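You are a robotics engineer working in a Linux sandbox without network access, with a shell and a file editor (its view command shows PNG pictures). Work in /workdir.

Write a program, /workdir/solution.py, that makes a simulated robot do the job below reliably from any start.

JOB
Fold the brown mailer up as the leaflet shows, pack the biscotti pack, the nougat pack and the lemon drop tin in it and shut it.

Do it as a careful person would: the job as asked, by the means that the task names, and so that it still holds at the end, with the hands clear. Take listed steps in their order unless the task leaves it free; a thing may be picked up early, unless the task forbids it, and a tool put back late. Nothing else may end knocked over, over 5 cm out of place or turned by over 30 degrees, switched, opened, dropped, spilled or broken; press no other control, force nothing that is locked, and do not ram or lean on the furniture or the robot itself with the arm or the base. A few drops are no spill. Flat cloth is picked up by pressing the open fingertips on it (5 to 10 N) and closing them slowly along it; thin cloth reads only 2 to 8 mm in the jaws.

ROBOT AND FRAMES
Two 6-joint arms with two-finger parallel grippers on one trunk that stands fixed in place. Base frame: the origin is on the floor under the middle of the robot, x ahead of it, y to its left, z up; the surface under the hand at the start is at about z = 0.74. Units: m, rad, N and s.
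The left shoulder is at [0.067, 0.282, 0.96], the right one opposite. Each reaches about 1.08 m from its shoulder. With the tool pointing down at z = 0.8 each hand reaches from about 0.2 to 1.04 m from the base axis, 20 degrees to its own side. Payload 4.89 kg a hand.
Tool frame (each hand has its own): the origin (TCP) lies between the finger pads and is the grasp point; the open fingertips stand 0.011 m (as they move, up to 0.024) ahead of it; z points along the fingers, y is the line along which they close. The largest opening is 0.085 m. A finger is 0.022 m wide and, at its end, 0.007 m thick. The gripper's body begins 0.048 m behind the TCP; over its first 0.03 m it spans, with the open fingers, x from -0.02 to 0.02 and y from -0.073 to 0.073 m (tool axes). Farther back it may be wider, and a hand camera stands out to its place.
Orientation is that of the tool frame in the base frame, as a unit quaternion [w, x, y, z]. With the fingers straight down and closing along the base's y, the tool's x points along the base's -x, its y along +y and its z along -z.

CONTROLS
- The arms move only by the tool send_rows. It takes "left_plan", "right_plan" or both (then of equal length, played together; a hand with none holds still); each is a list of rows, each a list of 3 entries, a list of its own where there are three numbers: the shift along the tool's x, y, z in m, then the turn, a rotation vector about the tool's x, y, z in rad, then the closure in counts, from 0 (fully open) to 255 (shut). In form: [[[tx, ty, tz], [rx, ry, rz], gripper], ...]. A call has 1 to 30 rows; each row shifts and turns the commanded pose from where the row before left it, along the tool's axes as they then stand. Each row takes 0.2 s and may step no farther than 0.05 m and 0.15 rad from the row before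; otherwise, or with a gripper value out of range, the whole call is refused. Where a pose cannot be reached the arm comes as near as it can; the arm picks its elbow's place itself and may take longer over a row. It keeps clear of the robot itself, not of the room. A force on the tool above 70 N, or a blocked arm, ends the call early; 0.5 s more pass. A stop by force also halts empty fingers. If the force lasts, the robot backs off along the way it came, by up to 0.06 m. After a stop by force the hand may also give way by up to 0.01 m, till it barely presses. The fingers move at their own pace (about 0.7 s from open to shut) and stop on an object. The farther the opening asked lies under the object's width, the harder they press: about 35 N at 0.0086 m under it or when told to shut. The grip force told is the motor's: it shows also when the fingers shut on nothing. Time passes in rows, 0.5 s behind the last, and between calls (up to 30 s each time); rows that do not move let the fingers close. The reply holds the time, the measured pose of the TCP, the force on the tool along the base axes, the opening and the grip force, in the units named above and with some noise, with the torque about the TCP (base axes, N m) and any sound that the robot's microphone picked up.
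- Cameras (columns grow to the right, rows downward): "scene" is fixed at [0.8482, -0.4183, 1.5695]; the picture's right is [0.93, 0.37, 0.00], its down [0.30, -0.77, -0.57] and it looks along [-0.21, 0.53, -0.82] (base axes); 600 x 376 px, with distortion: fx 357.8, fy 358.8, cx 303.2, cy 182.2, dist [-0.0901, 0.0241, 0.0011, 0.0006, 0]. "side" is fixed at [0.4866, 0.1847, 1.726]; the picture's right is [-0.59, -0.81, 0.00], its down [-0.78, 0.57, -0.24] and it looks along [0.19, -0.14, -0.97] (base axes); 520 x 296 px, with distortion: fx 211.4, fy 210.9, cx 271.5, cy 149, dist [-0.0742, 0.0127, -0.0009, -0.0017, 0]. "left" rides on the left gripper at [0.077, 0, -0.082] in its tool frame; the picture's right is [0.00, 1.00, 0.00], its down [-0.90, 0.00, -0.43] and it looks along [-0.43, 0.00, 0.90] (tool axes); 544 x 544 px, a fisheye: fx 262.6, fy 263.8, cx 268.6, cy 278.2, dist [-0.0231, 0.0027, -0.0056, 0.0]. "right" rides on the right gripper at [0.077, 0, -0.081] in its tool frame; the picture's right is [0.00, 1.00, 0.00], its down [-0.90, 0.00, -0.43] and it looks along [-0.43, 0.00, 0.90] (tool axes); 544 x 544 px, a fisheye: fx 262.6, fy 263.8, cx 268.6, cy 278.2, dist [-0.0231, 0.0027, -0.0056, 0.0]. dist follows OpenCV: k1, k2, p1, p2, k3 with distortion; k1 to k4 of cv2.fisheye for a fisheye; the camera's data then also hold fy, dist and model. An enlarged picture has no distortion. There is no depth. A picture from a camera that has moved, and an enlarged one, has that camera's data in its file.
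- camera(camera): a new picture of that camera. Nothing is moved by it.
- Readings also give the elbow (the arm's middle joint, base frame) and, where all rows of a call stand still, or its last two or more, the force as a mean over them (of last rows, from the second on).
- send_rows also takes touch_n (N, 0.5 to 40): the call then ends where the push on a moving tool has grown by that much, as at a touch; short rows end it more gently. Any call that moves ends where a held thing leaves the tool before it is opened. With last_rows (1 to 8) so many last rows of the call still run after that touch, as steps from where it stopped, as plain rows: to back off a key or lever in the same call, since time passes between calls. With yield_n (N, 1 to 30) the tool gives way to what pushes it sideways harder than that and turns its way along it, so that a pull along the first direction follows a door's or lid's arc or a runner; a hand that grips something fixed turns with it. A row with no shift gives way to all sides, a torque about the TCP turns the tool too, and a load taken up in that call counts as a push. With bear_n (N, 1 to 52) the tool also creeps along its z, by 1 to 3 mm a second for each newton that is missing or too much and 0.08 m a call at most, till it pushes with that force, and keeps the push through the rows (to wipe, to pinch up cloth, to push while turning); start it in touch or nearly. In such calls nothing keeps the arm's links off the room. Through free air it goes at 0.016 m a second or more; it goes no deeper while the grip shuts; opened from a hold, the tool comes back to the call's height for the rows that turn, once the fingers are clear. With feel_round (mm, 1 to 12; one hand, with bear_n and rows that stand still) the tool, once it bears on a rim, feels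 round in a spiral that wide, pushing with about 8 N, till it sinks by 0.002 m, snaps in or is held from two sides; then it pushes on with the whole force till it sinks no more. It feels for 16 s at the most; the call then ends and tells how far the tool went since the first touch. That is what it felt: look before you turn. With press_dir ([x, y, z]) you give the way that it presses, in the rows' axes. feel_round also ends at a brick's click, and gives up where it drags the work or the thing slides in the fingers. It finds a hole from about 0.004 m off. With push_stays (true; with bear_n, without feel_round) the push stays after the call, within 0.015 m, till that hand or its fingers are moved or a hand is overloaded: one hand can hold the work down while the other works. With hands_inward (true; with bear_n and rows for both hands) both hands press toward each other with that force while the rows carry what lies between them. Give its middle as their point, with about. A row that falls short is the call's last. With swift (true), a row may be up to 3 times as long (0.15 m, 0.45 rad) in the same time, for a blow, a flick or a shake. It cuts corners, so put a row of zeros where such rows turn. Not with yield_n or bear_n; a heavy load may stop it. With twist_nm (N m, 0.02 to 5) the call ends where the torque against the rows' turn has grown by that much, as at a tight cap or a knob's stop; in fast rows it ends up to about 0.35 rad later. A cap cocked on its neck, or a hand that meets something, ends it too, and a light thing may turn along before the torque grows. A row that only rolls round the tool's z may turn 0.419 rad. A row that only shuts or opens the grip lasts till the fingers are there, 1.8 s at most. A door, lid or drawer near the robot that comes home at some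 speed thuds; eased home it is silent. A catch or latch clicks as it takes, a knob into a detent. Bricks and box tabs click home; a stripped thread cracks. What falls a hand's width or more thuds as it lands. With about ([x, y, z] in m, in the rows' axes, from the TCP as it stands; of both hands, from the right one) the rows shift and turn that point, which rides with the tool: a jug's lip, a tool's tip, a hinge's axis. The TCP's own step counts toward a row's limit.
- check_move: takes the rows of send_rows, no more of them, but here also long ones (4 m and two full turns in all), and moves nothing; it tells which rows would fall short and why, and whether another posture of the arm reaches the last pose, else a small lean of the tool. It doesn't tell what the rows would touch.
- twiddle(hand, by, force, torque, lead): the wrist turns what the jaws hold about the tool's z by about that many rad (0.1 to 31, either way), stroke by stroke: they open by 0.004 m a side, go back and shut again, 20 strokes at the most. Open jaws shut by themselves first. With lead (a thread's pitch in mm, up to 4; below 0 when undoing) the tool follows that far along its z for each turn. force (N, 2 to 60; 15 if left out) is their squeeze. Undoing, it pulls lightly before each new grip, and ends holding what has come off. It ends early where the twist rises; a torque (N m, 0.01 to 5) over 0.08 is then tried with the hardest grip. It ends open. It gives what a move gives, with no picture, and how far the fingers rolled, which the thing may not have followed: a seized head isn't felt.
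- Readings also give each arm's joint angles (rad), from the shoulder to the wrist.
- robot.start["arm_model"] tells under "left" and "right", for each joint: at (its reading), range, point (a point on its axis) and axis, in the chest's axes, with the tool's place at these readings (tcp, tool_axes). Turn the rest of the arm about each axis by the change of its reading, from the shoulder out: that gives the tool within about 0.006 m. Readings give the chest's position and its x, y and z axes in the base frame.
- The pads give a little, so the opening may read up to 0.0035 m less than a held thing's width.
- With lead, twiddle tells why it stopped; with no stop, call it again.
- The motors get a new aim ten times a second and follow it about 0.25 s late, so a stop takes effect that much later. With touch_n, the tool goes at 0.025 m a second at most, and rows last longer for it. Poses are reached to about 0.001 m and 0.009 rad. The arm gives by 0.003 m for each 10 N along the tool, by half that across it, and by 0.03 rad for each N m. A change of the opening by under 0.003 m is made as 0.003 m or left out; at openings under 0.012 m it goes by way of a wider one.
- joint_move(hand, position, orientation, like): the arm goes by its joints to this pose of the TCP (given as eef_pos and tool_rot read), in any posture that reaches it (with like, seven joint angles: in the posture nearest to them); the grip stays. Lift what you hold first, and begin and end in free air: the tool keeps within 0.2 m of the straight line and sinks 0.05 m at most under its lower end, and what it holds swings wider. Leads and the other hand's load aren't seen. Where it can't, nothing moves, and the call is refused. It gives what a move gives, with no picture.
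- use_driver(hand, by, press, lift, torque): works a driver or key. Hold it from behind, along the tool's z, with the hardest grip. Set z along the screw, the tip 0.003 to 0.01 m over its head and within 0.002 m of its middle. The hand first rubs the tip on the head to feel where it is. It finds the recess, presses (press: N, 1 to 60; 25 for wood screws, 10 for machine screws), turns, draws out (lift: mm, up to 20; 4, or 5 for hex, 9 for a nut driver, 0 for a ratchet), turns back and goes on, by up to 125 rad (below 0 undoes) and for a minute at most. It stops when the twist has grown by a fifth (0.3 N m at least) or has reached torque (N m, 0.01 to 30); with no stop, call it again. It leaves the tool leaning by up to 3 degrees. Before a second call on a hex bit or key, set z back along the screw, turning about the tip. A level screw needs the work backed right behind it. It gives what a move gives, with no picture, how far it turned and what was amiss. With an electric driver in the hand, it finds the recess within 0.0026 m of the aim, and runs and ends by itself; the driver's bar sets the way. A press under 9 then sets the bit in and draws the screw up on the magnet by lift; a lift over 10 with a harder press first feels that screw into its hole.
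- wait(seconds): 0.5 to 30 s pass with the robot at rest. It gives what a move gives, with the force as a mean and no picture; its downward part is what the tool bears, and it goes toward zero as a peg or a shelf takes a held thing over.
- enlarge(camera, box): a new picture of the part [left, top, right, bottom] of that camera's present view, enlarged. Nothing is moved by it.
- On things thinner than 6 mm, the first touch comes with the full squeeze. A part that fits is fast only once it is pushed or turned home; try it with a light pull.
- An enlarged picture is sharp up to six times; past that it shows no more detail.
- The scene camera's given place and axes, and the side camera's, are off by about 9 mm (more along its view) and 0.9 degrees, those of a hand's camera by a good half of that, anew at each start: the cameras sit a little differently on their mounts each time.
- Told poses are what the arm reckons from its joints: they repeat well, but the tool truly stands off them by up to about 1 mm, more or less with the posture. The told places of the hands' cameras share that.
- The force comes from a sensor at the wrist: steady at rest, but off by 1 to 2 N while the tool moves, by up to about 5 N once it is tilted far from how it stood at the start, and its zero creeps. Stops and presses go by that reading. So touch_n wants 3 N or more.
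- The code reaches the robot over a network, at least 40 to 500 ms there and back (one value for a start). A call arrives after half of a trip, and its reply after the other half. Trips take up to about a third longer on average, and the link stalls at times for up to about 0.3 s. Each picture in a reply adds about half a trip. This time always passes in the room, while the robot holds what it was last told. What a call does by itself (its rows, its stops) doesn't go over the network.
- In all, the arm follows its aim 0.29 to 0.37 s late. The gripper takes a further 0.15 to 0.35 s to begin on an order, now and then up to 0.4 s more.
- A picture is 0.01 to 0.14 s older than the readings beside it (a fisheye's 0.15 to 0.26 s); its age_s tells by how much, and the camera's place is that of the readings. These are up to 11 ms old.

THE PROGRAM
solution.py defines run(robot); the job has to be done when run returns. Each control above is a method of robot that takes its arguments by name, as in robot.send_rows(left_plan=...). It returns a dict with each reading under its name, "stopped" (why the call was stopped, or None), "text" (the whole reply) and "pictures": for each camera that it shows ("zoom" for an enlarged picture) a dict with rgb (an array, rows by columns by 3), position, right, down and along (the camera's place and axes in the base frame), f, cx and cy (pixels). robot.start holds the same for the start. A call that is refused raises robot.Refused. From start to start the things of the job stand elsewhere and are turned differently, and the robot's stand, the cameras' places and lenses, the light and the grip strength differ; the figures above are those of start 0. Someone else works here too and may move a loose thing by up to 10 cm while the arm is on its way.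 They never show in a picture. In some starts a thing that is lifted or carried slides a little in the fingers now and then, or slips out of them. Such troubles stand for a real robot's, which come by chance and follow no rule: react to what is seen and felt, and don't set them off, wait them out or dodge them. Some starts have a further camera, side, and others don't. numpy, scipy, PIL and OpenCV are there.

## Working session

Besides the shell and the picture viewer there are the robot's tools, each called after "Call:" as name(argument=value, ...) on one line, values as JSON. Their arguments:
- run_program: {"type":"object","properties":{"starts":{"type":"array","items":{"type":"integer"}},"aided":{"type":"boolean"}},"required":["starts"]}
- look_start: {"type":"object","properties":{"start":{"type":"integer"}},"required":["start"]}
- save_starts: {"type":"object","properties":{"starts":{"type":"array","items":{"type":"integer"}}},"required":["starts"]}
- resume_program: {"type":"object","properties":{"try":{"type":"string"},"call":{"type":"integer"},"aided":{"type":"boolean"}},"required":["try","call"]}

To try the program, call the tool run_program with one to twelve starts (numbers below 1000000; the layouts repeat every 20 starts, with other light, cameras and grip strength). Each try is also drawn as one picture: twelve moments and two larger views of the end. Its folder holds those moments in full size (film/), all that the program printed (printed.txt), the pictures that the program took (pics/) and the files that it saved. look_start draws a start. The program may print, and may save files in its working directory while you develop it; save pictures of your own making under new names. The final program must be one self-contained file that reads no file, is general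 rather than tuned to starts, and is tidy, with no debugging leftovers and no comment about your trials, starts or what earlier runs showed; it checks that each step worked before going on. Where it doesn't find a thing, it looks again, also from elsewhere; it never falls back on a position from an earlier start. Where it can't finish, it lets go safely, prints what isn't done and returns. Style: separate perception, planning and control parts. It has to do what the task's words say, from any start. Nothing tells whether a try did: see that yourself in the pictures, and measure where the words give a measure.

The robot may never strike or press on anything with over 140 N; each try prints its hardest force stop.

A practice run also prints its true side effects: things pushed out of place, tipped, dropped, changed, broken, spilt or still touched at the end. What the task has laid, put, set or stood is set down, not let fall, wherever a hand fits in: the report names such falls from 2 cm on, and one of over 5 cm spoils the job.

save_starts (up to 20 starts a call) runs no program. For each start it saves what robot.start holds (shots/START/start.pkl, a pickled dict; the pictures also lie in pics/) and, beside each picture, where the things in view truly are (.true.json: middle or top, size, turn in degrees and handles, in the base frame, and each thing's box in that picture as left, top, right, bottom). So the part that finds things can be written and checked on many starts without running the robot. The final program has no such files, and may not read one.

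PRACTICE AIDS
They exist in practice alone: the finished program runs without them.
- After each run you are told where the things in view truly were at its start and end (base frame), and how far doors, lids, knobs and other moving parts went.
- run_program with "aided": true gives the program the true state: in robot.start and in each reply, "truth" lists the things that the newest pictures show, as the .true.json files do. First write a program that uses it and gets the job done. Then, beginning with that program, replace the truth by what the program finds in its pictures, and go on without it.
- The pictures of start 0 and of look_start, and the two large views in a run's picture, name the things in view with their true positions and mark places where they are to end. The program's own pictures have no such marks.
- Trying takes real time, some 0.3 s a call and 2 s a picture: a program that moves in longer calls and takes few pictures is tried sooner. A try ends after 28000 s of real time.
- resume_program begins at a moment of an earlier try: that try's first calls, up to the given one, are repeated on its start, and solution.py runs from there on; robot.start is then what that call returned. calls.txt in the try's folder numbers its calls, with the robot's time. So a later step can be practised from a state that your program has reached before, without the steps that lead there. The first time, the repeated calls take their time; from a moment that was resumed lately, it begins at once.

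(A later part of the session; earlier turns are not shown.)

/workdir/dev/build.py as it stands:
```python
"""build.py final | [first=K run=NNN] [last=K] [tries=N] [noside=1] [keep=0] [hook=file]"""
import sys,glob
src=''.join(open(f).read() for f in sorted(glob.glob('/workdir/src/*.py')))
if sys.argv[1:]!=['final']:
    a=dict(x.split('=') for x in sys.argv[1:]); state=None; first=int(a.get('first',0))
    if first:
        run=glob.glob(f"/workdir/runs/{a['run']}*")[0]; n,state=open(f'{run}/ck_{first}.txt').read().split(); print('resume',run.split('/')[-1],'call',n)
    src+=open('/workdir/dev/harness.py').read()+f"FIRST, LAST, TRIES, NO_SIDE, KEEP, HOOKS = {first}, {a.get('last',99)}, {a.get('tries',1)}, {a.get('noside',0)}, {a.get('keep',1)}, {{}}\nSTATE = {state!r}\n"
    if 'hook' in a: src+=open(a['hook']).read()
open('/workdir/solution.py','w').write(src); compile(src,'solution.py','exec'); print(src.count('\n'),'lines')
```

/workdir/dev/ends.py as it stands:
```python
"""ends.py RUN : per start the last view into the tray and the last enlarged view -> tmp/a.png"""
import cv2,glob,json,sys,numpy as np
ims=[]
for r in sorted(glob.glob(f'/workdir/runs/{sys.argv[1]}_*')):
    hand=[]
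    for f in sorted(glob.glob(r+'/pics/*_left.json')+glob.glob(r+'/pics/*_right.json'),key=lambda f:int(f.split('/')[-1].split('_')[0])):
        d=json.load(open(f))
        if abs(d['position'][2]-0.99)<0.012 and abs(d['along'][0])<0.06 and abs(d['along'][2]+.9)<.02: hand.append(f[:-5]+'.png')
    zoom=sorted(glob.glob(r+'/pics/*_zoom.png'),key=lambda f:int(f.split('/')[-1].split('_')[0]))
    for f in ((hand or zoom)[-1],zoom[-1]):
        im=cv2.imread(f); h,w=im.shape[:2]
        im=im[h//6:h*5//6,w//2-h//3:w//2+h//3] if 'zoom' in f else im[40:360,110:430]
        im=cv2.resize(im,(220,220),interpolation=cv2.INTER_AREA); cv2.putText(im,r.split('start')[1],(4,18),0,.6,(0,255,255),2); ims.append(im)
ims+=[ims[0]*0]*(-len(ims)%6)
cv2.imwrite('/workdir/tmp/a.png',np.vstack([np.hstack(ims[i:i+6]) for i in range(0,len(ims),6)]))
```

```bash
cd /workdir && cat src/f_job.py
```

```text
# ======================================================================================================
# The job
# ======================================================================================================

TABLE_HEIGHT = 740.0
LOW, HIGH = 140.0, 275.0


class Job:
    """Each step can start over from hands that are clear of the work."""

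    def __init__(self, robot):
        self.arms, self.eyes = Arms(robot), Eyes(robot)
        self.faults = (Trouble, robot.Refused, ValueError, cv2.error)
        self.z, self.table, self.workplace = TABLE_HEIGHT, None, None
        self.mailer, self.goods, self.packed, self.first_seat = None, {}, [], np.nan

    def plan(self):
        """The steps in their order, each with the folds that it works on."""
        walls, lid = ("lid", "front", "back"), ("lid", "left wing", "right wing")
        side = {hand: (*walls, hand + " outer", hand + " top", hand + " inner") for hand in HANDS}
        return [("find the mailer and the goods", self.survey, ()),
                ("bring the blank to the workplace", self.calibrate_fixed, ()),
                ("fold the front wall up", self.fold_front, ("front",)),
                ("fold the back wall up", self.fold_back, walls),
                *[(f"fold the {hand} ears in", partial(self.fold_ears, hand), walls) for hand in (RIGHT, LEFT)],
                *[(f"roll and lock the {hand} wall", partial(self.fold_side, hand), side[hand]) for hand in (RIGHT, LEFT)],
                ("lean the lid back", self.open_lid, ("lid",)),
                *[(f"pack the {shape.name}", partial(self.pack, shape), ("lid",)) for shape in GOODS],
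                *[(f"fold the {hand} wing in", partial(self.fold_wing, hand), lid) for hand in HANDS],
                ("fold the tuck flap", self.fold_tuck, (*lid, "tuck")),
                ("shut the lid", self.shut_lid, (*lid, "tuck"))]

    def attempt(self, what, step, folds, tries=8):
        for _ in range(tries):
            try:
                if self.workplace:
                    self.set_up()
                step()
                return True
            except self.faults as fault:
                print(f"While trying to {what}: {fault}.")
            with suppress(*self.faults):
                self.let_go()
                if self.workplace:
                    self.look(*folds)
        return False

    def let_go(self):
        """Puts down or releases what the hands hold and takes them clear of the work."""
        arms = self.arms
        arms.holds = {hand: arms.holds[hand] if arms.carried(hand) else None for hand in HANDS}
        for hand in sorted(HANDS, key=arms.gripping):
            arms.resync(hand)
            if arms.carried(hand):
                self.put_aside(hand, arms.carried(hand))
            elif arms.gripping(hand) or arms.aim[hand].tip()[2] < self.z + 190:
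                with suppress(Trouble):
                    if arms.gripping(hand):
                        arms.grip(hand, 50 if arms.opening(hand) < 2 * CARD else OPEN)
                    arms.go(hand, arms.aim[hand].backed(70), step=15)
                    arms.resync(hand)
        if self.workplace:
            self.stand_aside()

    def stand_aside(self):
        self.arms.travel({hand: aside(self.box, hand, 200, OPEN) for hand in HANDS}, self.ceiling())

    def set_up(self):
        """Clears the workplace and brings the mailer there, again whenever someone has moved things."""
        for _ in range(16):
            flat, zone = self.angle("front") < 45, self.zone()
            in_the_way = [shape for shape in GOODS if np.any(zone & footprint(shape, self.goods[shape]))]
            if in_the_way and not self.walls_locked():
                self.let_go()
                self.put_aside(self.pick(in_the_way[0]), in_the_way[0])
            elif self.box.near(self.place(), *((15, 4) if flat else (30, 8))):
                return
            elif flat:
                self.slide_blank()
            else:
                self.carry_mailer(self.place())
        raise Trouble("the mailer does not get to the workplace")

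    # ---- looking ----

    @property
    def box(self):
        return frame_of(self.mailer)

    def angle(self, name):
        return self.mailer.get(name, 0.0)

    def walls_locked(self):
        return self.angle("left outer") > 80

    def place(self):
        return self.workplace if self.angle("front") < 45 else folding_place(self.workplace)

    def zone(self):
        return zone_of_work(blank_path(self.table, self.box, self.place()))

    def ceiling(self):
        """The height at which the fingertips pass over everything."""
        return self.z + (HIGH if self.angle("back") > 5 else LOW)

    def in_tray(self, state):
        return self.walls_locked() and np.all(np.abs(self.box.local(frame_of(state).origin)[:2]) < (HALF_X, HALF_Y))

    def look(self, *angles):
        """Updates the mailer's place, the named fold angles and the place of any good that has been moved."""
        views = self.eyes.plain() + self.eyes.enlarged(self.box.point([0, 40, 50]), 250)
        self.mailer = follow(MAILER, self.mailer, views, angles)
        for shape, state in self.goods.items():
            own, bare = shares(shape, state, views)
            if shape not in self.packed and shape.name not in self.arms.holds.values() and bare > own + 300:
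                self.goods[shape] = self.seek(shape, views) or state

    def look_around(self, point):
        views = []
        for outward in (90, -60):
            self.arms.travel({hand: lookout(hand, point, outward) for hand in HANDS}, self.z + HIGH)
            views += self.eyes.plain()
        return views

    def look_inside(self, hand):
        above = self.box.pose([SIDE[hand] * -50, -5, 150], axes(-Z, SIDE[hand] * X), 60)
        self.arms.travel({hand: above, other(hand): aside(self.box, other(hand), HIGH)}, self.ceiling())
        self.look()
        return self.eyes.plain([hand])

    def approach(self, goals, *angles):
        """Takes the hands to poses that depend on the mailer's place, which a look from there has to confirm."""
        box = self.box
        self.arms.travel(goals(box), self.ceiling())
        self.look(*angles)
        require(self.box.near(box, 10, 4), "the mailer has been moved")
        return self.box

    def survey(self):
        def blank_in(views):
            return find(MAILER, views, self.z, grown(table_top(views, self.z)[1], 60))

        views = self.eyes.plain()
        blank = blank_in(views)
        for ahead in (450, 650):
            if blank is None:
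                views += self.look_around([ahead, 0, self.z])
                blank = blank_in(views)
        require(blank, "the mailer is not in sight")
        middle = frame_of(blank).point(45 * Y)
        spot = bare_spot(Table(views, self.z, blank), middle - 200 * Y)
        self.arms.travel({RIGHT: Frame(spot, 0).pose(25 * Z, axes(-Z, -X))}, self.z + HIGH)
        self.z = self.arms.feel(RIGHT, 55)
        views = self.look_around(middle * [1, 0.5, 0] + self.z * Z)
        blank = blank_in(views)
        require(blank, "the mailer is not in sight")
        self.mailer = self.eyes.calibrate(blank, views, HANDS)
        self.calibrate_fixed()
        self.table = Table(views, self.z, self.mailer)
        for shape in GOODS:
            self.locate(shape, views)
        self.table = Table(views, self.z, self.mailer, self.goods)
        self.workplace = choose_workplace(self.table, self.z)

    def calibrate_fixed(self):
        views = self.eyes.plain() + self.eyes.enlarged(self.box.point(45 * Y), 260)
        self.mailer = self.eyes.calibrate(self.mailer, views, self.eyes.fixed)

    def seek(self, shape, views):
        """A good's state on the table or in the tray, if the views show it."""
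        state = find(shape, views, self.z, self.table.top & ~self.table.fixed)
        if state and self.in_tray(state):
            return confirm(shape, {**state, "z": self.z + SPOTS[shape][2]}, views, z=10)
        return state

    def uncover(self, shape):
        """Draws the tray to either side and looks for a good that may have rolled under its lid."""
        for s in SIDE.values():
            self.carry_mailer(drawn_aside(self.place(), s * HAND_ROOM))
            for view in self.look_around(self.place().point(60 * Y)):
                state = self.seek(shape, [view])
                if state:
                    return state
        return None

    def locate(self, shape, views):
        """Finds a good where it was, else anywhere in view, else from other places."""
        state = shape in self.goods and confirm(shape, self.goods[shape], views) or self.seek(shape, views)
        if not state and self.walls_locked():
            state = self.seek(shape, self.look_inside(RIGHT))
        for side in (0, 150, -100):
            state = state or self.seek(shape, self.look_around([520, side, self.z]))
        if not state and self.walls_locked():
            state = self.uncover(shape)
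        require(state, f"the {shape.name} is not in sight")
        self.goods[shape] = state
        return frame_of(state)

    # ---- handling the goods ----

    def pick(self, shape):
        """Grips a good from above and lifts it a little; returns the hand."""
        arms = self.arms
        for _ in range(6):
            state = self.goods[shape]
            place, inside = frame_of(state), self.in_tray(state)
            if self.walls_locked() and not inside and crowded(self.box, place.origin):
                self.carry_mailer(clear_of(self.place(), place.origin))
            hand = LEFT if place.origin[1] > self.box.origin[1] else RIGHT
            if inside:
                grip = grasp(hand, shape, Frame(place.origin, self.box.yaw) if shape is TIN else place, 12)
            else:
                others = [footprint(s, self.goods[s]) for s in GOODS if s is not shape]
                grip = free_grasp(hand, shape, state, distance_to(np.any(others + [self.table.fixed], axis=0)))
            arms.travel({hand: grip.shifted(75 * Z), other(hand): aside(self.box, other(hand), HIGH)}, self.ceiling())
            if not self.locate(shape, self.eyes.plain([hand])).near(place, 3, 4, shape.period):
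                continue
            arms.travel({hand: grip.shifted(30 * Z)}, self.ceiling())
            free = arms.shift(hand, -30 * Z, touch_n=4)
            own, bare = shares(shape, self.goods[shape], self.eyes.plain([hand]))
            if free and bare < 0.2 * own:
                arms.clasp(hand, shape.name, shape.width)
                self.first_seat = self.seat(hand, shape)
                arms.shift(hand, 16 * Z, step=8)
                return hand
            arms.shift(hand, 70 * Z)
        raise Trouble(f"the {shape.name} cannot be gripped")

    def seat(self, hand, shape):
        """How far toward the camera a held good is seen to sit in the fingers; NaN if that cannot be seen."""
        now = self.arms.aim[hand]
        sole = now.p - grasp(hand, shape, Frame(0 * Z, 0)).p
        seen = confirm(shape, state_of(Frame(sole, heading(now.R[:, 0]))), self.eyes.plain([hand]), z=4)
        return (frame_of(seen).origin - sole) @ now.R[:, 0] if seen else np.nan

    def placing(self, hand, shape, place):
        """The pose that puts a held good at a place, allowing for how far it has slid in the fingers."""
        goal, slid = grasp(hand, shape, place), self.seat(hand, shape) - self.first_seat
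        return goal.shifted(-slid * goal.R[:, 0] if abs(slid) > 1.5 else 0).opened(self.arms.aim[hand].opening)

    def set_down(self, hand, shape, place):
        """Lowers a held good until it rests and lets go of it."""
        arms, pose = self.arms, self.placing(hand, shape, place)
        arms.arrive({hand: [pose.shifted((arms.aim[hand].p - pose.p) * Z), pose.shifted(14 * Z)]}, step=14)
        for _ in range(3):
            if arms.go(hand, pose.shifted(-Z), touch_n=4):
                break
        arms.grip(hand, shape.width + 6)
        self.goods[shape] = state_of(place)
        arms.shift(hand, 75 * Z, step=20)

    def put_aside(self, hand, shape):
        arms, place = self.arms, parking_place(self.table, self.zone(), hand, shape, self.goods)
        above = grasp(hand, shape, place).opened(arms.aim[hand].opening).shifted(32 * Z)
        arms.travel({hand: above}, self.z + 37 if self.angle("front") < 45 else self.ceiling())
        self.set_down(hand, shape, place)
        self.locate(shape, self.eyes.plain([hand]))

    def lay_in(self, shape):
        """Lays a good at its spot, where it leaves the wings and the tuck flap room along the walls."""
        def spot():
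            return Frame(self.box.point(SPOTS[shape]), self.box.yaw)

        arms, hand = self.arms, self.pick(shape)
        s, over = SIDE[hand], (78 - SPOTS[shape][2]) * Z
        if not self.in_tray(self.goods[shape]):
            beside = grasp(hand, shape, spot()).shifted(over + (s * 235 - SPOTS[shape][0]) * self.box.R[:, 0])
            in_the_clear = s * self.box.local(arms.aim[hand].p)[0] > 200
            arms.travel({hand: beside.opened(arms.aim[hand].opening)}, self.z + 37 if in_the_clear else self.ceiling())
            self.look()
        arms.travel({hand: self.placing(hand, shape, spot()).shifted(over)}, self.z + 83)
        self.look()
        self.set_down(hand, shape, spot())
        views = self.look_inside(hand)
        self.goods[shape] = confirm(shape, state_of(spot()), views) or self.seek(shape, views) or state_of(spot())

    def pack(self, shape):
        for _ in range(3):
            self.lay_in(shape)
            if np.all(extent(shape, self.goods[shape], self.box) < (86, 44)):
                break
        require(self.in_tray(self.goods[shape]), f"the {shape.name} is not in the mailer")
        self.packed.append(shape)

    # ---- moving the mailer ----

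    def slide_blank(self):
        """Takes the flat blank lightly between two pads that rest on the table and leads it toward the workplace."""
        arms, box = self.arms, self.box
        span, frames = first_stroke(self.table, blank_path(self.table, box, self.workplace))
        require(len(frames) > 1, "the hands find no hold on the blank")
        arms.travel(between_pads(box, span, 70, 6), self.ceiling())
        self.look()
        if not self.box.near(box, 4, 1.5):
            return
        box = self.box
        arms.arrive(between_pads(box, span, 7, 6), step=20)
        idle = arms.force(LEFT) - arms.force(RIGHT)
        ground = {hand: arms.feel(hand, 14) - self.z - 0.7 for hand in HANDS}
        require(abs(ground[LEFT] - ground[RIGHT]) < 3.5, "a finger stands on the blank")

        def lead(*stages):
            pairs = [between_pads(frame, span, height, play) for frame, height, play in stages]
            arms.move({hand: [pair[hand].shifted(ground[hand] * Z) for pair in pairs] for hand in HANDS})

        lead((box, 0, 4), (box, 0, 2))
        for play in np.arange(0.5, -4.1, -0.75):
            lead((box, 0, play), (box, 0, play))
< truncated lines 312-393 >
...: grip(box, self.angle("front")).opened(40).backed(60)}, "front", "back")
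            arms.go(hand, grip(box, self.angle("front")).opened(40), step=15)
            arms.pinch(hand, "front wall")
            arms.go(hand, [grip(box, deg) for deg in steps(self.angle("front"), 90, 4)])
            self.mailer["front"] = 90

    def lower(self, hand, pose):
        """Sets the hoisted mailer down by touch; returns False if it lands early, having slid in the fingers."""
        self.arms.go(hand, pose.shifted(30 * Z), step=12)
        self.arms.go(hand, pose, step=2, touch_n=8)
        return self.arms.aim[hand].near(pose, 4, 3) and self.arms.go(hand, pose)

    def raise_back(self):
        """The right hand hoists the blank so that a left finger gets under the lid and raises it with the back wall."""
        arms = self.arms
        self.take_front(RIGHT, 25, 0)
        box, down = self.box, arms.aim[RIGHT]
        half, up = (down.shifted(box.R @ by) for by in ([0, 5, 55], [0, 19, 110]))
        beside = under_lid(box, 7.5).shifted(box.R @ (-40 * X))
        arms.move({RIGHT: [half, up], LEFT: beside.shifted(70 * Z)}, step=20)
        arms.arrive({LEFT: beside})
        arms.go(LEFT, under_lid(box, 7.5), step=10)
        arms.go(RIGHT, half, step=15)
        self.lower(RIGHT, down)
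        arms.withdraw(RIGHT, 30, 60)
        arms.arrive({RIGHT: on_base(box, RIGHT, 110)})
        self.hold_base(RIGHT, 30)
        self.mailer.update(front=82, back=8)
        self.look("back")
        require(self.box.near(box, 12, 5) and self.angle("back") > 3, "the lid does not rest on the finger")
        box = self.box
        arms.go(LEFT, [under_lid(box, deg) for deg in steps(7.5, 90, 5)])
        self.mailer["back"] = 45
        arms.shift(LEFT, box.R @ (41 * Y), step=15)
        arms.pinch(LEFT, "lid")
        self.leave_base(RIGHT)

    def fold_back(self):
        """Bends the back wall past square; where the robot's body cuts the swing short, it is held the longer."""
        def swing(*angles):
            return [swung(self.box, BACK, upright, deg) for deg in angles]

        if self.angle("back") < 35:
            self.raise_back()
        else:
            self.take_lid()
        arms = self.arms
        upright = arms.aim[LEFT].shifted(1.5 * Z)
        most = next((deg for deg in range(53, 41, -2) if arms.reaches(LEFT, swing(*steps(0, deg + 2, 6)))), 41)
        arms.go(LEFT, swing(0, *steps(0, most, 6), *[most] * ((53 - most) // 2), *steps(most, -15, 6)))
        arms.withdraw(LEFT, 50, 70)
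        self.mailer["back"] = 64
        self.look("front", "back", "lid")
        require(self.angle("back") > 52, "the back wall does not stay up")

    # ---- ears and side walls ----

    def push_flap(self, hand, behind, to, seconds):
        """Folds a small flap with the shut fingertips; `behind` gives their pose for its angle and a stand-off."""
        arms = self.arms
        start, end = behind(0, 19), behind(80, 24)
        arms.arrive({hand: [start.backed(90).shifted(40 * Z), start.backed(45)]})
        arms.go(hand, start, step=25)
        arms.go(hand, [behind(deg, CARD / 2) for deg in steps(0, to, 10)])
        arms.wait(seconds)
        arms.go(hand, [behind(deg, CARD / 2) for deg in steps(to, 80, 13)] + [end, end.backed(75)])

    def fold_ears(self, hand):
        self.take_front(other(hand))
        if self.arms.holds[hand]:
            self.arms.withdraw(hand)
        for name, wall in (("back", BACK), ("front", FRONT)):
            ear = f"{hand} {name} ear"
            if self.angle(ear) <= 40:
                self.look("back")
                self.push_flap(hand, lambda deg, off: behind_ear(self.box, hand, wall, self.angle(name), deg, off), 148, 6)
                self.mailer[ear] = 85
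        ears = f"{hand} back ear", f"{hand} front ear"
        self.look("back", *ears)
        require(min(map(self.angle, ears)) > 40, "an ear does not stay folded")

    def take_lid(self):
        """The left hand pinches the lid and holds the back wall upright."""
        arms = self.arms
        grip = lambda box: lid_grip(box, LEFT, self.angle("back"), self.angle("lid")).opened(OPEN)
        box = self.approach(lambda box: {LEFT: grip(box).backed(70)}, "back")
        arms.go(LEFT, grip(box), step=15)
        arms.pinch(LEFT, "lid")
        way = np.linspace([self.angle("back"), self.angle("lid")], [90, 0], 10)
        arms.go(LEFT, [lid_grip(box, LEFT, *stage) for stage in way] + [lid_grip(box, LEFT, 90, 0).shifted(-Z)])
        self.mailer.update(back=90, lid=0)

    def take_wall(self, hand):
        """Clamps a finished side wall from above."""
        if self.arms.holds[hand] != "side wall":
            box = self.approach(lambda box: {hand: straddle(box, hand, 80, 90, 30, 45)}, "lid")
            self.arms.go(hand, straddle(box, hand, 80, 33, 30, 45), step=12)
            self.arms.go(hand, straddle(box, hand, 94.7, 33, SHUT, 45).opened(30))
            self.arms.pinch(hand, "side wall", 9)

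    def reach_under_side(self, hand):
        """The other hand hoists the tray so that a finger gets under the flap; returns whether its hold is still good."""
        arms, box, holder, side = self.arms, self.box, other(hand), side_crease(hand)
        under, down = cradle(box, side, 121.3, 11.5, 45, -Y, 40, 25), arms.aim[holder]
        beside = under.shifted(box.R @ (45 * side.out))
        arms.travel({hand: beside.shifted(70 * Z)}, self.z + LOW)
        arms.go(holder, down.shifted(46 * Z), step=15)
        arms.arrive({hand: beside})
        arms.go(hand, under, step=10)
        held_fast = self.lower(holder, down)
        arms.go(hand, side_grip(box, hand, 13, 45).opened(40), step=5)
        return held_fast

    def raise_side(self, hand):
        """Pinches the side flap and swings it up."""
        def slope(deg):
            return np.interp(deg, [13, 92], [45, 95])

        arms, box, start, held_fast = self.arms, self.box, self.angle(hand + " outer"), True
        if start < 20:
            start, held_fast = 13, self.reach_under_side(hand)
        else:
            grip = side_grip(box, hand, start, max(45, start)).opened(70)
            arms.travel({hand: grip.backed(65)}, self.z + LOW)
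            arms.go(hand, grip, step=15)
        arms.pinch(hand, "side flap")
        arms.go(hand, [side_grip(box, hand, deg, slope(deg)) for deg in steps(start, 92, 5)]
                + [side_grip(box, hand, deg, deg + 3) for deg in steps(92, 62, 7)])
        arms.withdraw(hand, 50, 60)
        self.mailer.update({hand + " outer": 46, hand + " top": 0, hand + " inner": 3})
        self.look(hand + " outer")
        require(held_fast, "the mailer has slid in the fingers")

    def curled(self, hand):
        return self.angle(hand + " top") + self.angle(hand + " inner") > 50

    def roll_side(self, hand):
        """The open hand stands the outer wall up, rolls the inner wall over the ears and clamps the two."""
        arms = self.arms
        path = [straddle(self.box, hand, *stage) for stage in (STAND_UP_AGAIN if self.curled(hand) else STAND_UP)]
        arms.arrive({hand: path[:2]})
        arms.go(hand, path[2:], step=10)
        self.mailer.update({hand + name: 54 for name in (" outer", " top", " inner")})
        for stage in ROLL_IN:
            arms.go(hand, straddle(self.box, hand, *stage), step=4)
        arms.pinch(hand, "side wall", 9)

    def press_wall(self, hand, x):
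        """Bears on a clamped wall's top and eases the clamp so that it settles; returns whether the push lasted."""
        arms, box, helper = self.arms, self.box, other(hand)
        arms.arrive({helper: on_wall_top(box, hand, x, 72)})
        arms.go(helper, on_wall_top(box, hand, x, 62), step=3)
        sunk = arms.aim[helper].p[2] - 10
        for newton in (15, 25, 35, 45, 52):
            if (arms.clicks < 2 or newton < 40) and arms.aim[helper].p[2] > sunk:
                arms.bear(helper, -Z, newton, rows=6)
        arms.grip(hand, 13)
        lasted = arms.force(helper)[2] > 20 and arms.measured(helper).p[2] > sunk
        arms.pinch(hand, "side wall", 9)
        arms.ease(helper)
        return lasted

    def lock_side(self, hand):
        """The other hand presses the wall's top down until the tabs click into the base."""
        arms, box, helper = self.arms, self.box, other(hand)
        away, near = (on_wall_top(box, hand, x, z).shifted(box.R @ [0, y, 0]) for x, y, z in ((-36, -20, 132), (54, -5, 92)))
        arms.withdraw(helper, 40, 90)
        arms.go(helper, arms.aim[helper].shifted(box.R @ [0, -70, 10]).opened(SHUT))
        arms.go(helper, [away, near], step=25)
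        x = 94.0
        for _ in range(4):
            lasted = self.press_wall(hand, x)
            if lasted and arms.clicks >= 2:
                break
            x += -1.5 if lasted else 1.0
        arms.go(helper, away)
        require(arms.clicks >= 2, "the tabs do not click home")

    def fold_side(self, hand):
        if self.angle(hand + " outer") < 80:
            self.hold_for_side(hand)
            if not self.curled(hand):
                self.raise_side(hand)
            self.arms.clicks = 0
            self.roll_side(hand)
            self.lock_side(hand)
        self.mailer.update({hand + name: 90 for name in (" outer", " top", " inner", " front ear", " back ear")}, front=89, back=89)

    def hold_for_side(self, hand):
        """The other hand holds the tray so that the back wall stands upright."""
        if hand == RIGHT:
            self.take_front(RIGHT, 25, 0)
            self.take_lid()
            self.arms.withdraw(RIGHT)
        else:
            self.take_wall(RIGHT)
        self.look("front", hand + " outer")

    # ---- the lid ----

    def take_top(self, hand):
        """Pinches the lid's far end from above, or the tuck flap once that is folded."""
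        arms, tuck = self.arms, self.angle("tuck")
        if arms.holds[hand] != "lid":
            grip = lambda box: top_grip(box, hand, self.angle("lid"), tuck if tuck > 15 else None).opened(50)
            box = self.approach(lambda box: {hand: grip(box).backed(85)}, "lid")
            arms.go(hand, grip(box), step=20)
            arms.pinch(hand, "lid")

    def open_lid(self):
        """Bends the lid back, so that it leaves room for the hand above the tray."""
        arms = self.arms
        self.take_wall(LEFT)
        self.take_top(RIGHT)
        arms.go(RIGHT, [top_grip(self.box, RIGHT, deg) for deg in steps(self.angle("lid"), -42, 6)])
        arms.wait(4)
        arms.go(RIGHT, [top_grip(self.box, RIGHT, deg) for deg in steps(-42, -20, 6)])
        arms.withdraw(RIGHT, 40, 100)
        arms.withdraw(LEFT, 30, 90)
        arms.travel({hand: aside(self.box, hand, HIGH) for hand in HANDS}, self.ceiling())
        self.mailer["lid"] = -19
        self.look("lid")
        require(self.angle("lid") < -10, "the lid does not stay back")

    def fold_wing(self, hand):
        arms, wing = self.arms, hand + " wing"
        if arms.holds[hand]:
            arms.withdraw(hand, 40, 100)
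        arms.travel({hand: aside(self.box, hand, HIGH)}, self.ceiling())
        self.take_top(other(hand))
        self.push_flap(hand, lambda deg, off: behind_wing(self.box, hand, self.angle("lid"), deg, off), 152, 7)
        self.mailer[wing] = 89
        self.look(wing)
        require(self.angle(wing) > 70, "the wing does not stay folded")

    def hold_rim(self):
        arms, box = self.arms, self.box
        arms.arrive({RIGHT: [on_rim(box, 190, 150), on_rim(box, 135, 75), on_rim(box, 99.6, 68)]})
        arms.go(RIGHT, on_rim(box, 99.6, 61.5), step=3)
        arms.bear(RIGHT, -Z, 18)

    def fold_tuck(self):
        """Swings the flap past square while the lid leans back, which keeps the forearm off the table."""
        arms = self.arms
        self.take_top(LEFT)
        self.hold_rim()
        box, lid, tuck = self.box, self.angle("lid"), self.angle("tuck")
        arms.grip(LEFT, 20)
        arms.go(LEFT, top_grip(box, LEFT, lid, tuck).opened(20), step=15)
        arms.pinch(LEFT, "tuck flap")
        arms.go(LEFT, [top_grip(box, LEFT, np.interp(deg, [tuck, 112], [lid, -36]), deg) for deg in steps(tuck, 112, 7)])
        arms.wait(6)
        arms.go(LEFT, [top_grip(box, LEFT, np.interp(deg, [68, 112], [lid, -36]), deg) for deg in steps(112, 68, 7)])
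        arms.withdraw(LEFT, 40, 60)
        self.mailer["tuck"] = 64
        self.look("lid", "tuck")
        require(self.angle("tuck") > 50, "the tuck flap does not stay folded")

    def tuck_in(self):
        """One finger drives the lid while the other steers the tuck flap in behind the front wall."""
        arms, box, lid, tuck = self.arms, self.box, self.angle("lid"), self.angle("tuck")
        behind, halfway = on_lid(box, lid - 10, -22, OPEN), max(42, lid)
        arms.travel({LEFT: behind.backed(60)}, self.z + 220)
        arms.go(LEFT, behind, step=15)
        arms.go(LEFT, [on_lid(box, deg, np.interp(deg, [-20, 42], [-22, -18]), OPEN) for deg in steps(lid - 10, halfway, 5)])
        require(np.linalg.norm(arms.force(LEFT)) < 15, "a wing catches on a wall")
        arms.go(LEFT, [astride(box, halfway, tuck - 6, w) for w in steps(OPEN, astride(box, halfway, tuck - 6).opening, 4)])
        arms.go(LEFT, [astride(box, halfway, deg) for deg in steps(tuck - 6, 114, 9)])
        arms.go(LEFT, [astride(box, deg, 114) for deg in steps(halfway, 67, 3)])
        narrow = arms.aim[LEFT].opening
        arms.go(LEFT, [on_lid(box, 67 + k / 2, 42 - 5 * k, narrow) for k in range(1, 9)])
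        arms.go(LEFT, [on_lid(box, 72, 0, w) for w in steps(narrow, 46, 4)])

    def shut_lid(self):
        """Presses the lid home, lets go of it and feels just above it whether it has come up again."""
        arms, box = self.arms, self.box
        if arms.force(RIGHT)[2] < 8:
            self.hold_rim()
        if self.angle("lid") < 66:
            self.tuck_in()
        else:
            arms.travel({LEFT: on_lid(box, 58, 0, 46)}, self.z + 220)
        for deg in (78, 84, 88, 90, 92, 94):
            if np.linalg.norm(arms.force(LEFT)) < 25:
                arms.go(LEFT, on_lid(box, deg, 0, 46), step=3)
        arms.wait(8)
        just_above = on_lid(box, 87, 0, 46)
        arms.go(LEFT, just_above.shifted(80 * Z), step=10)
        idle, push = (arms.force_at(LEFT, just_above.shifted(up * Z))[2] for up in (45, 0))
        arms.shift(LEFT, 110 * Z, step=15)
        arms.ease(RIGHT)
        self.mailer.update(lid=90, tuck=90)
        require(push - idle < 1.3, "the lid does not stay shut")
        self.stand_aside()
        self.look("tuck")
        require(self.angle("tuck") > 75, "the tuck flap is not behind the front wall")


def run(robot):
    job = Job(robot)
    plan = job.plan()
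    for k, step in enumerate(plan):
        if not job.attempt(*step):
            print("Not done: " + "; ".join(what for what, _, _ in plan[k:]) + ".")
            return
    print("The mailer is folded, packed and shut.")
```

```bash
cd /workdir && for s in 204 210 217 203 70019; do echo "--- $s"; grep -E '==|!!' runs/081_start$s/log.txt | tail -22 | cut -c1-160; done; python3 dev/ends.py 081
```

```text
--- 204
== 0 find the mailer and the goods (call 0, 0 s)
== 1 bring the blank to the workplace (call 15, 21 s)
== 2 fold the front wall up (call 84, 135 s)
== 3 fold the back wall up (call 123, 211 s)
== 4 fold the right ears in (call 154, 273 s)
== 5 fold the left ears in (call 184, 339 s)
== 6 roll and lock the right wall (call 217, 410 s)
== 7 roll and lock the left wall (call 277, 536 s)
== 8 lean the lid back (call 326, 632 s)
== 9 pack the biscotti pack (call 345, 665 s)
== STRAY biscotti pack -20 82 call 400
== 10 pack the nougat pack (call 484, 932 s)
== 11 pack the lemon drop tin (call 536, 1019 s)
== STRAY lemon drop tin -15 86 call 590
== 12 fold the left wing in (call 675, 1281 s)
== 13 fold the right wing in (call 710, 1354 s)
== 14 fold the tuck flap (call 729, 1395 s)
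== 15 shut the lid (call 744, 1427 s)
== END (call 771, 1494 s)
--- 210
== 0 find the mailer and the goods (call 0, 0 s)
== 1 bring the blank to the workplace (call 15, 22 s)
== 2 fold the front wall up (call 64, 110 s)
== 3 fold the back wall up (call 103, 192 s)
== 4 fold the right ears in (call 133, 255 s)
== 5 fold the left ears in (call 163, 326 s)
== 6 roll and lock the right wall (call 195, 399 s)
== 7 roll and lock the left wall (call 253, 530 s)
== 8 lean the lid back (call 302, 632 s)
== 9 pack the biscotti pack (call 321, 668 s)
== 10 pack the nougat pack (call 355, 728 s)
== STRAY nougat pack -122 10 call 410
== 11 pack the lemon drop tin (call 465, 940 s)
== STRAY lemon drop tin 130 30 call 517
== 12 fold the left wing in (call 573, 1146 s)
== 13 fold the right wing in (call 608, 1222 s)
== 14 fold the tuck flap (call 627, 1267 s)
== 15 shut the lid (call 642, 1302 s)
== END (call 669, 1372 s)
--- 217
== 0 find the mailer and the goods (call 0, 0 s)
== 1 bring the blank to the workplace (call 15, 21 s)
== 2 fold the front wall up (call 104, 162 s)
== 3 fold the back wall up (call 143, 240 s)
== 4 fold the right ears in (call 174, 299 s)
== 5 fold the left ears in (call 204, 365 s)
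== 6 roll and lock the right wall (call 236, 433 s)
== 7 roll and lock the left wall (call 296, 558 s)
== 8 lean the lid back (call 344, 651 s)
== 9 pack the biscotti pack (call 363, 684 s)
== 10 pack the nougat pack (call 396, 733 s)
== STRAY nougat pack -60 -80 call 452
== 11 pack the lemon drop tin (call 511, 933 s)
== STRAY lemon drop tin 46 86 call 567
== 12 fold the left wing in (call 650, 1191 s)
== 13 fold the right wing in (call 685, 1264 s)
== 14 fold the tuck flap (call 704, 1304 s)
== 15 shut the lid (call 719, 1337 s)
== END (call 747, 1405 s)
--- 203
== 0 find the mailer and the goods (call 0, 0 s)
== 1 bring the blank to the workplace (call 15, 20 s)
== 2 fold the front wall up (call 88, 128 s)
== 3 fold the back wall up (call 128, 198 s)
== 4 fold the right ears in (call 160, 252 s)
== 5 fold the left ears in (call 190, 315 s)
== 6 roll and lock the right wall (call 222, 378 s)
== 7 roll and lock the left wall (call 281, 490 s)
== 8 lean the lid back (call 329, 575 s)
== 9 pack the biscotti pack (call 348, 606 s)
== 10 pack the nougat pack (call 384, 654 s)
!! While trying to pack the nougat pack: the nougat pack slipped from the left hand.
== 11 pack the lemon drop tin (call 438, 732 s)
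== STRAY lemon drop tin 5 86 call 493
== 12 fold the left wing in (call 576, 967 s)
== 13 fold the right wing in (call 611, 1034 s)
== 14 fold the tuck flap (call 630, 1073 s)
== 15 shut the lid (call 645, 1103 s)
== END (call 672, 1166 s)
--- 70019
== 0 find the mailer and the goods (call 0, 0 s)
== 1 bring the blank to the workplace (call 15, 18 s)
== 2 fold the front wall up (call 82, 102 s)
== 3 fold the back wall up (call 121, 164 s)
== 4 fold the right ears in (call 178, 251 s)
== 5 fold the left ears in (call 208, 307 s)
== 6 roll and lock the right wall (call 240, 365 s)
== 7 roll and lock the left wall (call 298, 465 s)
== 8 lean the lid back (call 346, 541 s)
== 9 pack the biscotti pack (call 365, 570 s)
== 10 pack the nougat pack (call 408, 621 s)
== 11 pack the lemon drop tin (call 441, 660 s)
== 12 fold the left wing in (call 475, 698 s)
== 13 fold the right wing in (call 492, 727 s)
== 14 fold the tuck flap (call 511, 761 s)
== 15 shut the lid (call 526, 788 s)
== END (call 553, 846 s)
```

View /workdir/tmp/a.png

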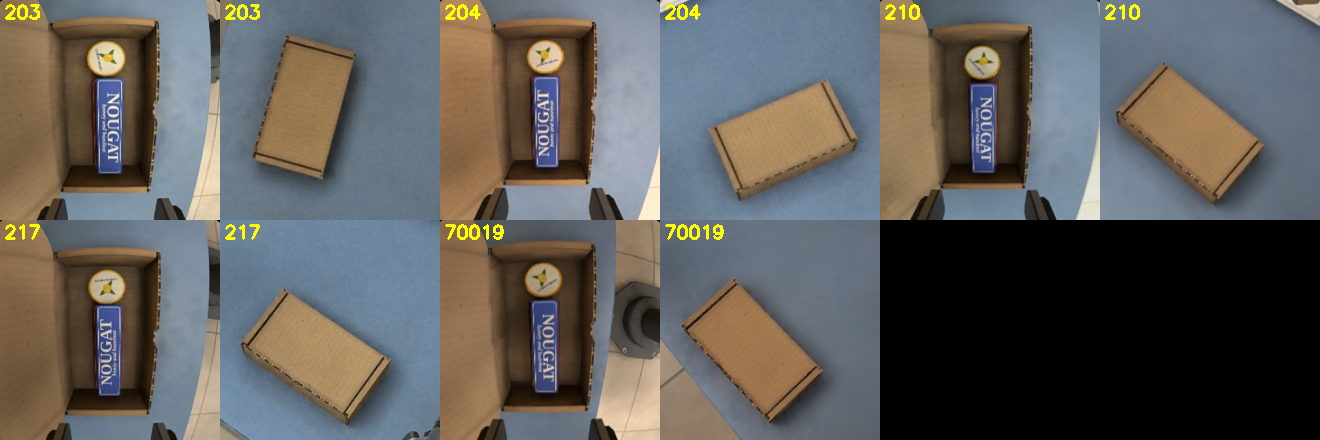

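```bash
cd /workdir && grep -iE 'workplace|WORK' runs/081_start203/log.txt | head -5 | cut -c1-200; echo; awk '/STRAY lemon/{f=1} f' runs/081_start203/log.txt | grep -vE '^\s*$' | head -70 | cut -c1-170
```

```text
== 1 bring the blank to the workplace (call 15, 20 s)

== STRAY lemon drop tin 5 86 call 493
494 arrive<travel L[-250 -41 275]w0 R[331 79 88]w78 box[0 2]0
495   CONF lem None
495   FIND lem None 0.0s
496 arrive<travel L[-250 -41 275]w0 R[-50 -5 150]w60
500   LOOK mai err[-0.3 -2.0 -0.3] bare0.01 0.2s
500   CONF lem None
500   CONF lem None
500   FIND lem None 0.1s
500   FIND lem None 0.4s
500   FIND lem None 0.6s
501   FIND lem None 0.0s
502 arrive<travel L[-129 6 300]w85 R[289 9 299]w85
505 arrive<travel L[-129 6 300]w85 R[290 9 299]w85
507   FIND lem None 0.1s
508 arrive<travel L[-280 6 300]w85 R[140 8 298]w85
511 arrive<travel L[-280 6 300]w85 R[140 8 301]w85
513   FIND lem None 0.1s
514 arrive<travel L[-30 8 300]w85 R[390 9 301]w85
517 arrive<travel L[-30 7 300]w85 R[390 9 301]w85
519   FIND lem None 0.1s
520 arrive<travel L[-250 -43 200]w85 R[250 -40 201]w85
521 arrive<travel L[-25 -52 98]w40
525   LOOK mai err[-0.4 -1.6 -0.3] f=91/90 b=89/90 bare0.01 2.8s
525   FIND lem None 0.1s
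526 take_front<carry_mailer L[-25 -53 39]w40
527 grip<pinch L[-25 -53 38]w3
528 take_front<carry_mailer L[-25 -54 38]w3 box[1 0]-1
529 carry_mailer<uncover L[-245 -53 38]w3 box[-219 2]0 bis[-244 -2 3]0 nou[-244 -5 25]-1
530 grip<let_go L[-26 -54 41]w50 box[1 1]0
531 let_go<carry_mailer L[-25 -53 110]w50
532 arrive<travel L[-250 -40 202]w85 R[249 -40 201]w85
536   LOOK mai err[-1.0 -1.9 -0.6] f=91/90 bare0.01 1.6s
536   CONF lem err[0.2 0.6 -1.8]
536   FIND lem err[0.2 0.6 -1.8] 0.2s
537 arrive<travel L[9 61 301]w85 R[429 65 300]w85 box[1 2]1
540 arrive<travel L[9 61 300]w85 R[429 65 300]w85
542   CONF lem err[-0.2 1.1 1.9]
542   FIND lem err[-0.2 1.1 1.9] 0.1s
543 arrive<travel L[-250 -43 274]w0 R[225 87 87]w78
544   CONF lem err[-0.5 0.4 -1.9]
545 arrive<travel R[224 88 43]w78
546 pick<lay_in R[224 88 13]w78
548 grip<clasp R[224 88 6]w50 g0
549 grip<clasp R[224 88 5]w45 g21
550 wait<clasp
551   CONF lem err[2.5 -0.1 -1.5]
552 pick<lay_in R[224 88 21]w45 lem[223 88 16]-31
553 arrive<travel R[235 -1 82]w45 lem[235 -1 77]13
557   LOOK mai err[-1.0 -2.3 -0.7] bare0.01 0.3s
558   CONF lem err[3.0 0.2 -1.0]
559 arrive<travel R[60 -2 82]w45 lem[59 -2 77]14 tilt1
563   LOOK mai err[-0.3 -2.2 -0.6] bare0.03 0.2s
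564   CONF lem err[2.7 -0.3 -1.4]
565 arrive<set_down R[59 -0 22]w45 box[0 2]1 lem[58 -0 16]13
566 set_down<lay_in R[59 -2 14]w45 box[0 1]1 lem[58 -2 9]13 tilt1
567 set_down<lay_in R[59 -1 14]w45 box[0 1]0
568 set_down<lay_in R[59 -1 14]w45
569 grip<set_down R[59 -1 16]w52 lem[58 -1 3]11
570 set_down<lay_in R[59 -1 90]w52
571 arrive<travel L[-249 -43 276]w0 R[-51 -5 149]w60
575   LOOK mai err[-0.4 -1.5 0.1] bare0.01 0.2s
576   CONF lem err[0.2 0.5 1.1]
== 12 fold the left wing in (call 576, 967 s)
577 let_go<carry_mailer R[-49 -6 205]w60 box[0 2]0 NOTE right hand out of reach, approached as far as the arm can: row 5 (row 5: joint 3 at its end (1 is at the shoulder)
578 arrive<travel L[-250 -44 200]w85 R[250 -35 199]w85
579 arrive<travel R[25 -53 99]w40
583   LOOK mai err[-0.1 -1.9 0.1] f=90/89 b=88/89 bare0.01 2.9s
584 take_front<carry_mailer R[26 -54 39]w40
585 grip<pinch R[26 -54 37]w3 box[0 1]0 bis[-24 -2 3]-0
```

```bash
cd /workdir && python3 dev/build.py final && python3 dev/smoke.py 12 0 | tail -5; wc solution.py; cp solution.py bak/solution_082.py; rm -rf bak/src_082; cp -r src bak/src_082; grep -nE 'truth|open\(|log\(|HOOK|imwrite|pickle' solution.py; grep -n '#' solution.py | grep -v '====' | head -40
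```

```text
1803 lines
The mailer is folded, packed and shut.
349 calls  1803 10289 85383 solution.py
279:        warm, leafy, light = np.log(red / blue), np.log(green / np.sqrt(red * blue)), np.log(red + green + blue)
17:# Geometry
142:# The things of the job
241:# Perception
592:# Planning: where things go
595:# Opposite edges of the flat blank: the point between them, the direction to the left hand's, half their distance.
599:# Where leaning hands come close to the table outside the blank.
602:# The upright axes of the arms' first joints, and how far from them a hanging hand can go near the table and high up.
756:# Planning: hand poses on the mailer
780:# Stages of rolling a side wall: the inner pad's x, the fingertips' z, the opening and the hand's lean.
927:# Control
1109:# The job
1192:    # ---- looking ----
1307:    # ---- handling the goods ----
1393:    # ---- moving the mailer ----
1434:    # ---- front and back wall ----
1553:    # ---- ears and side walls ----
1696:    # ---- the lid ----
```

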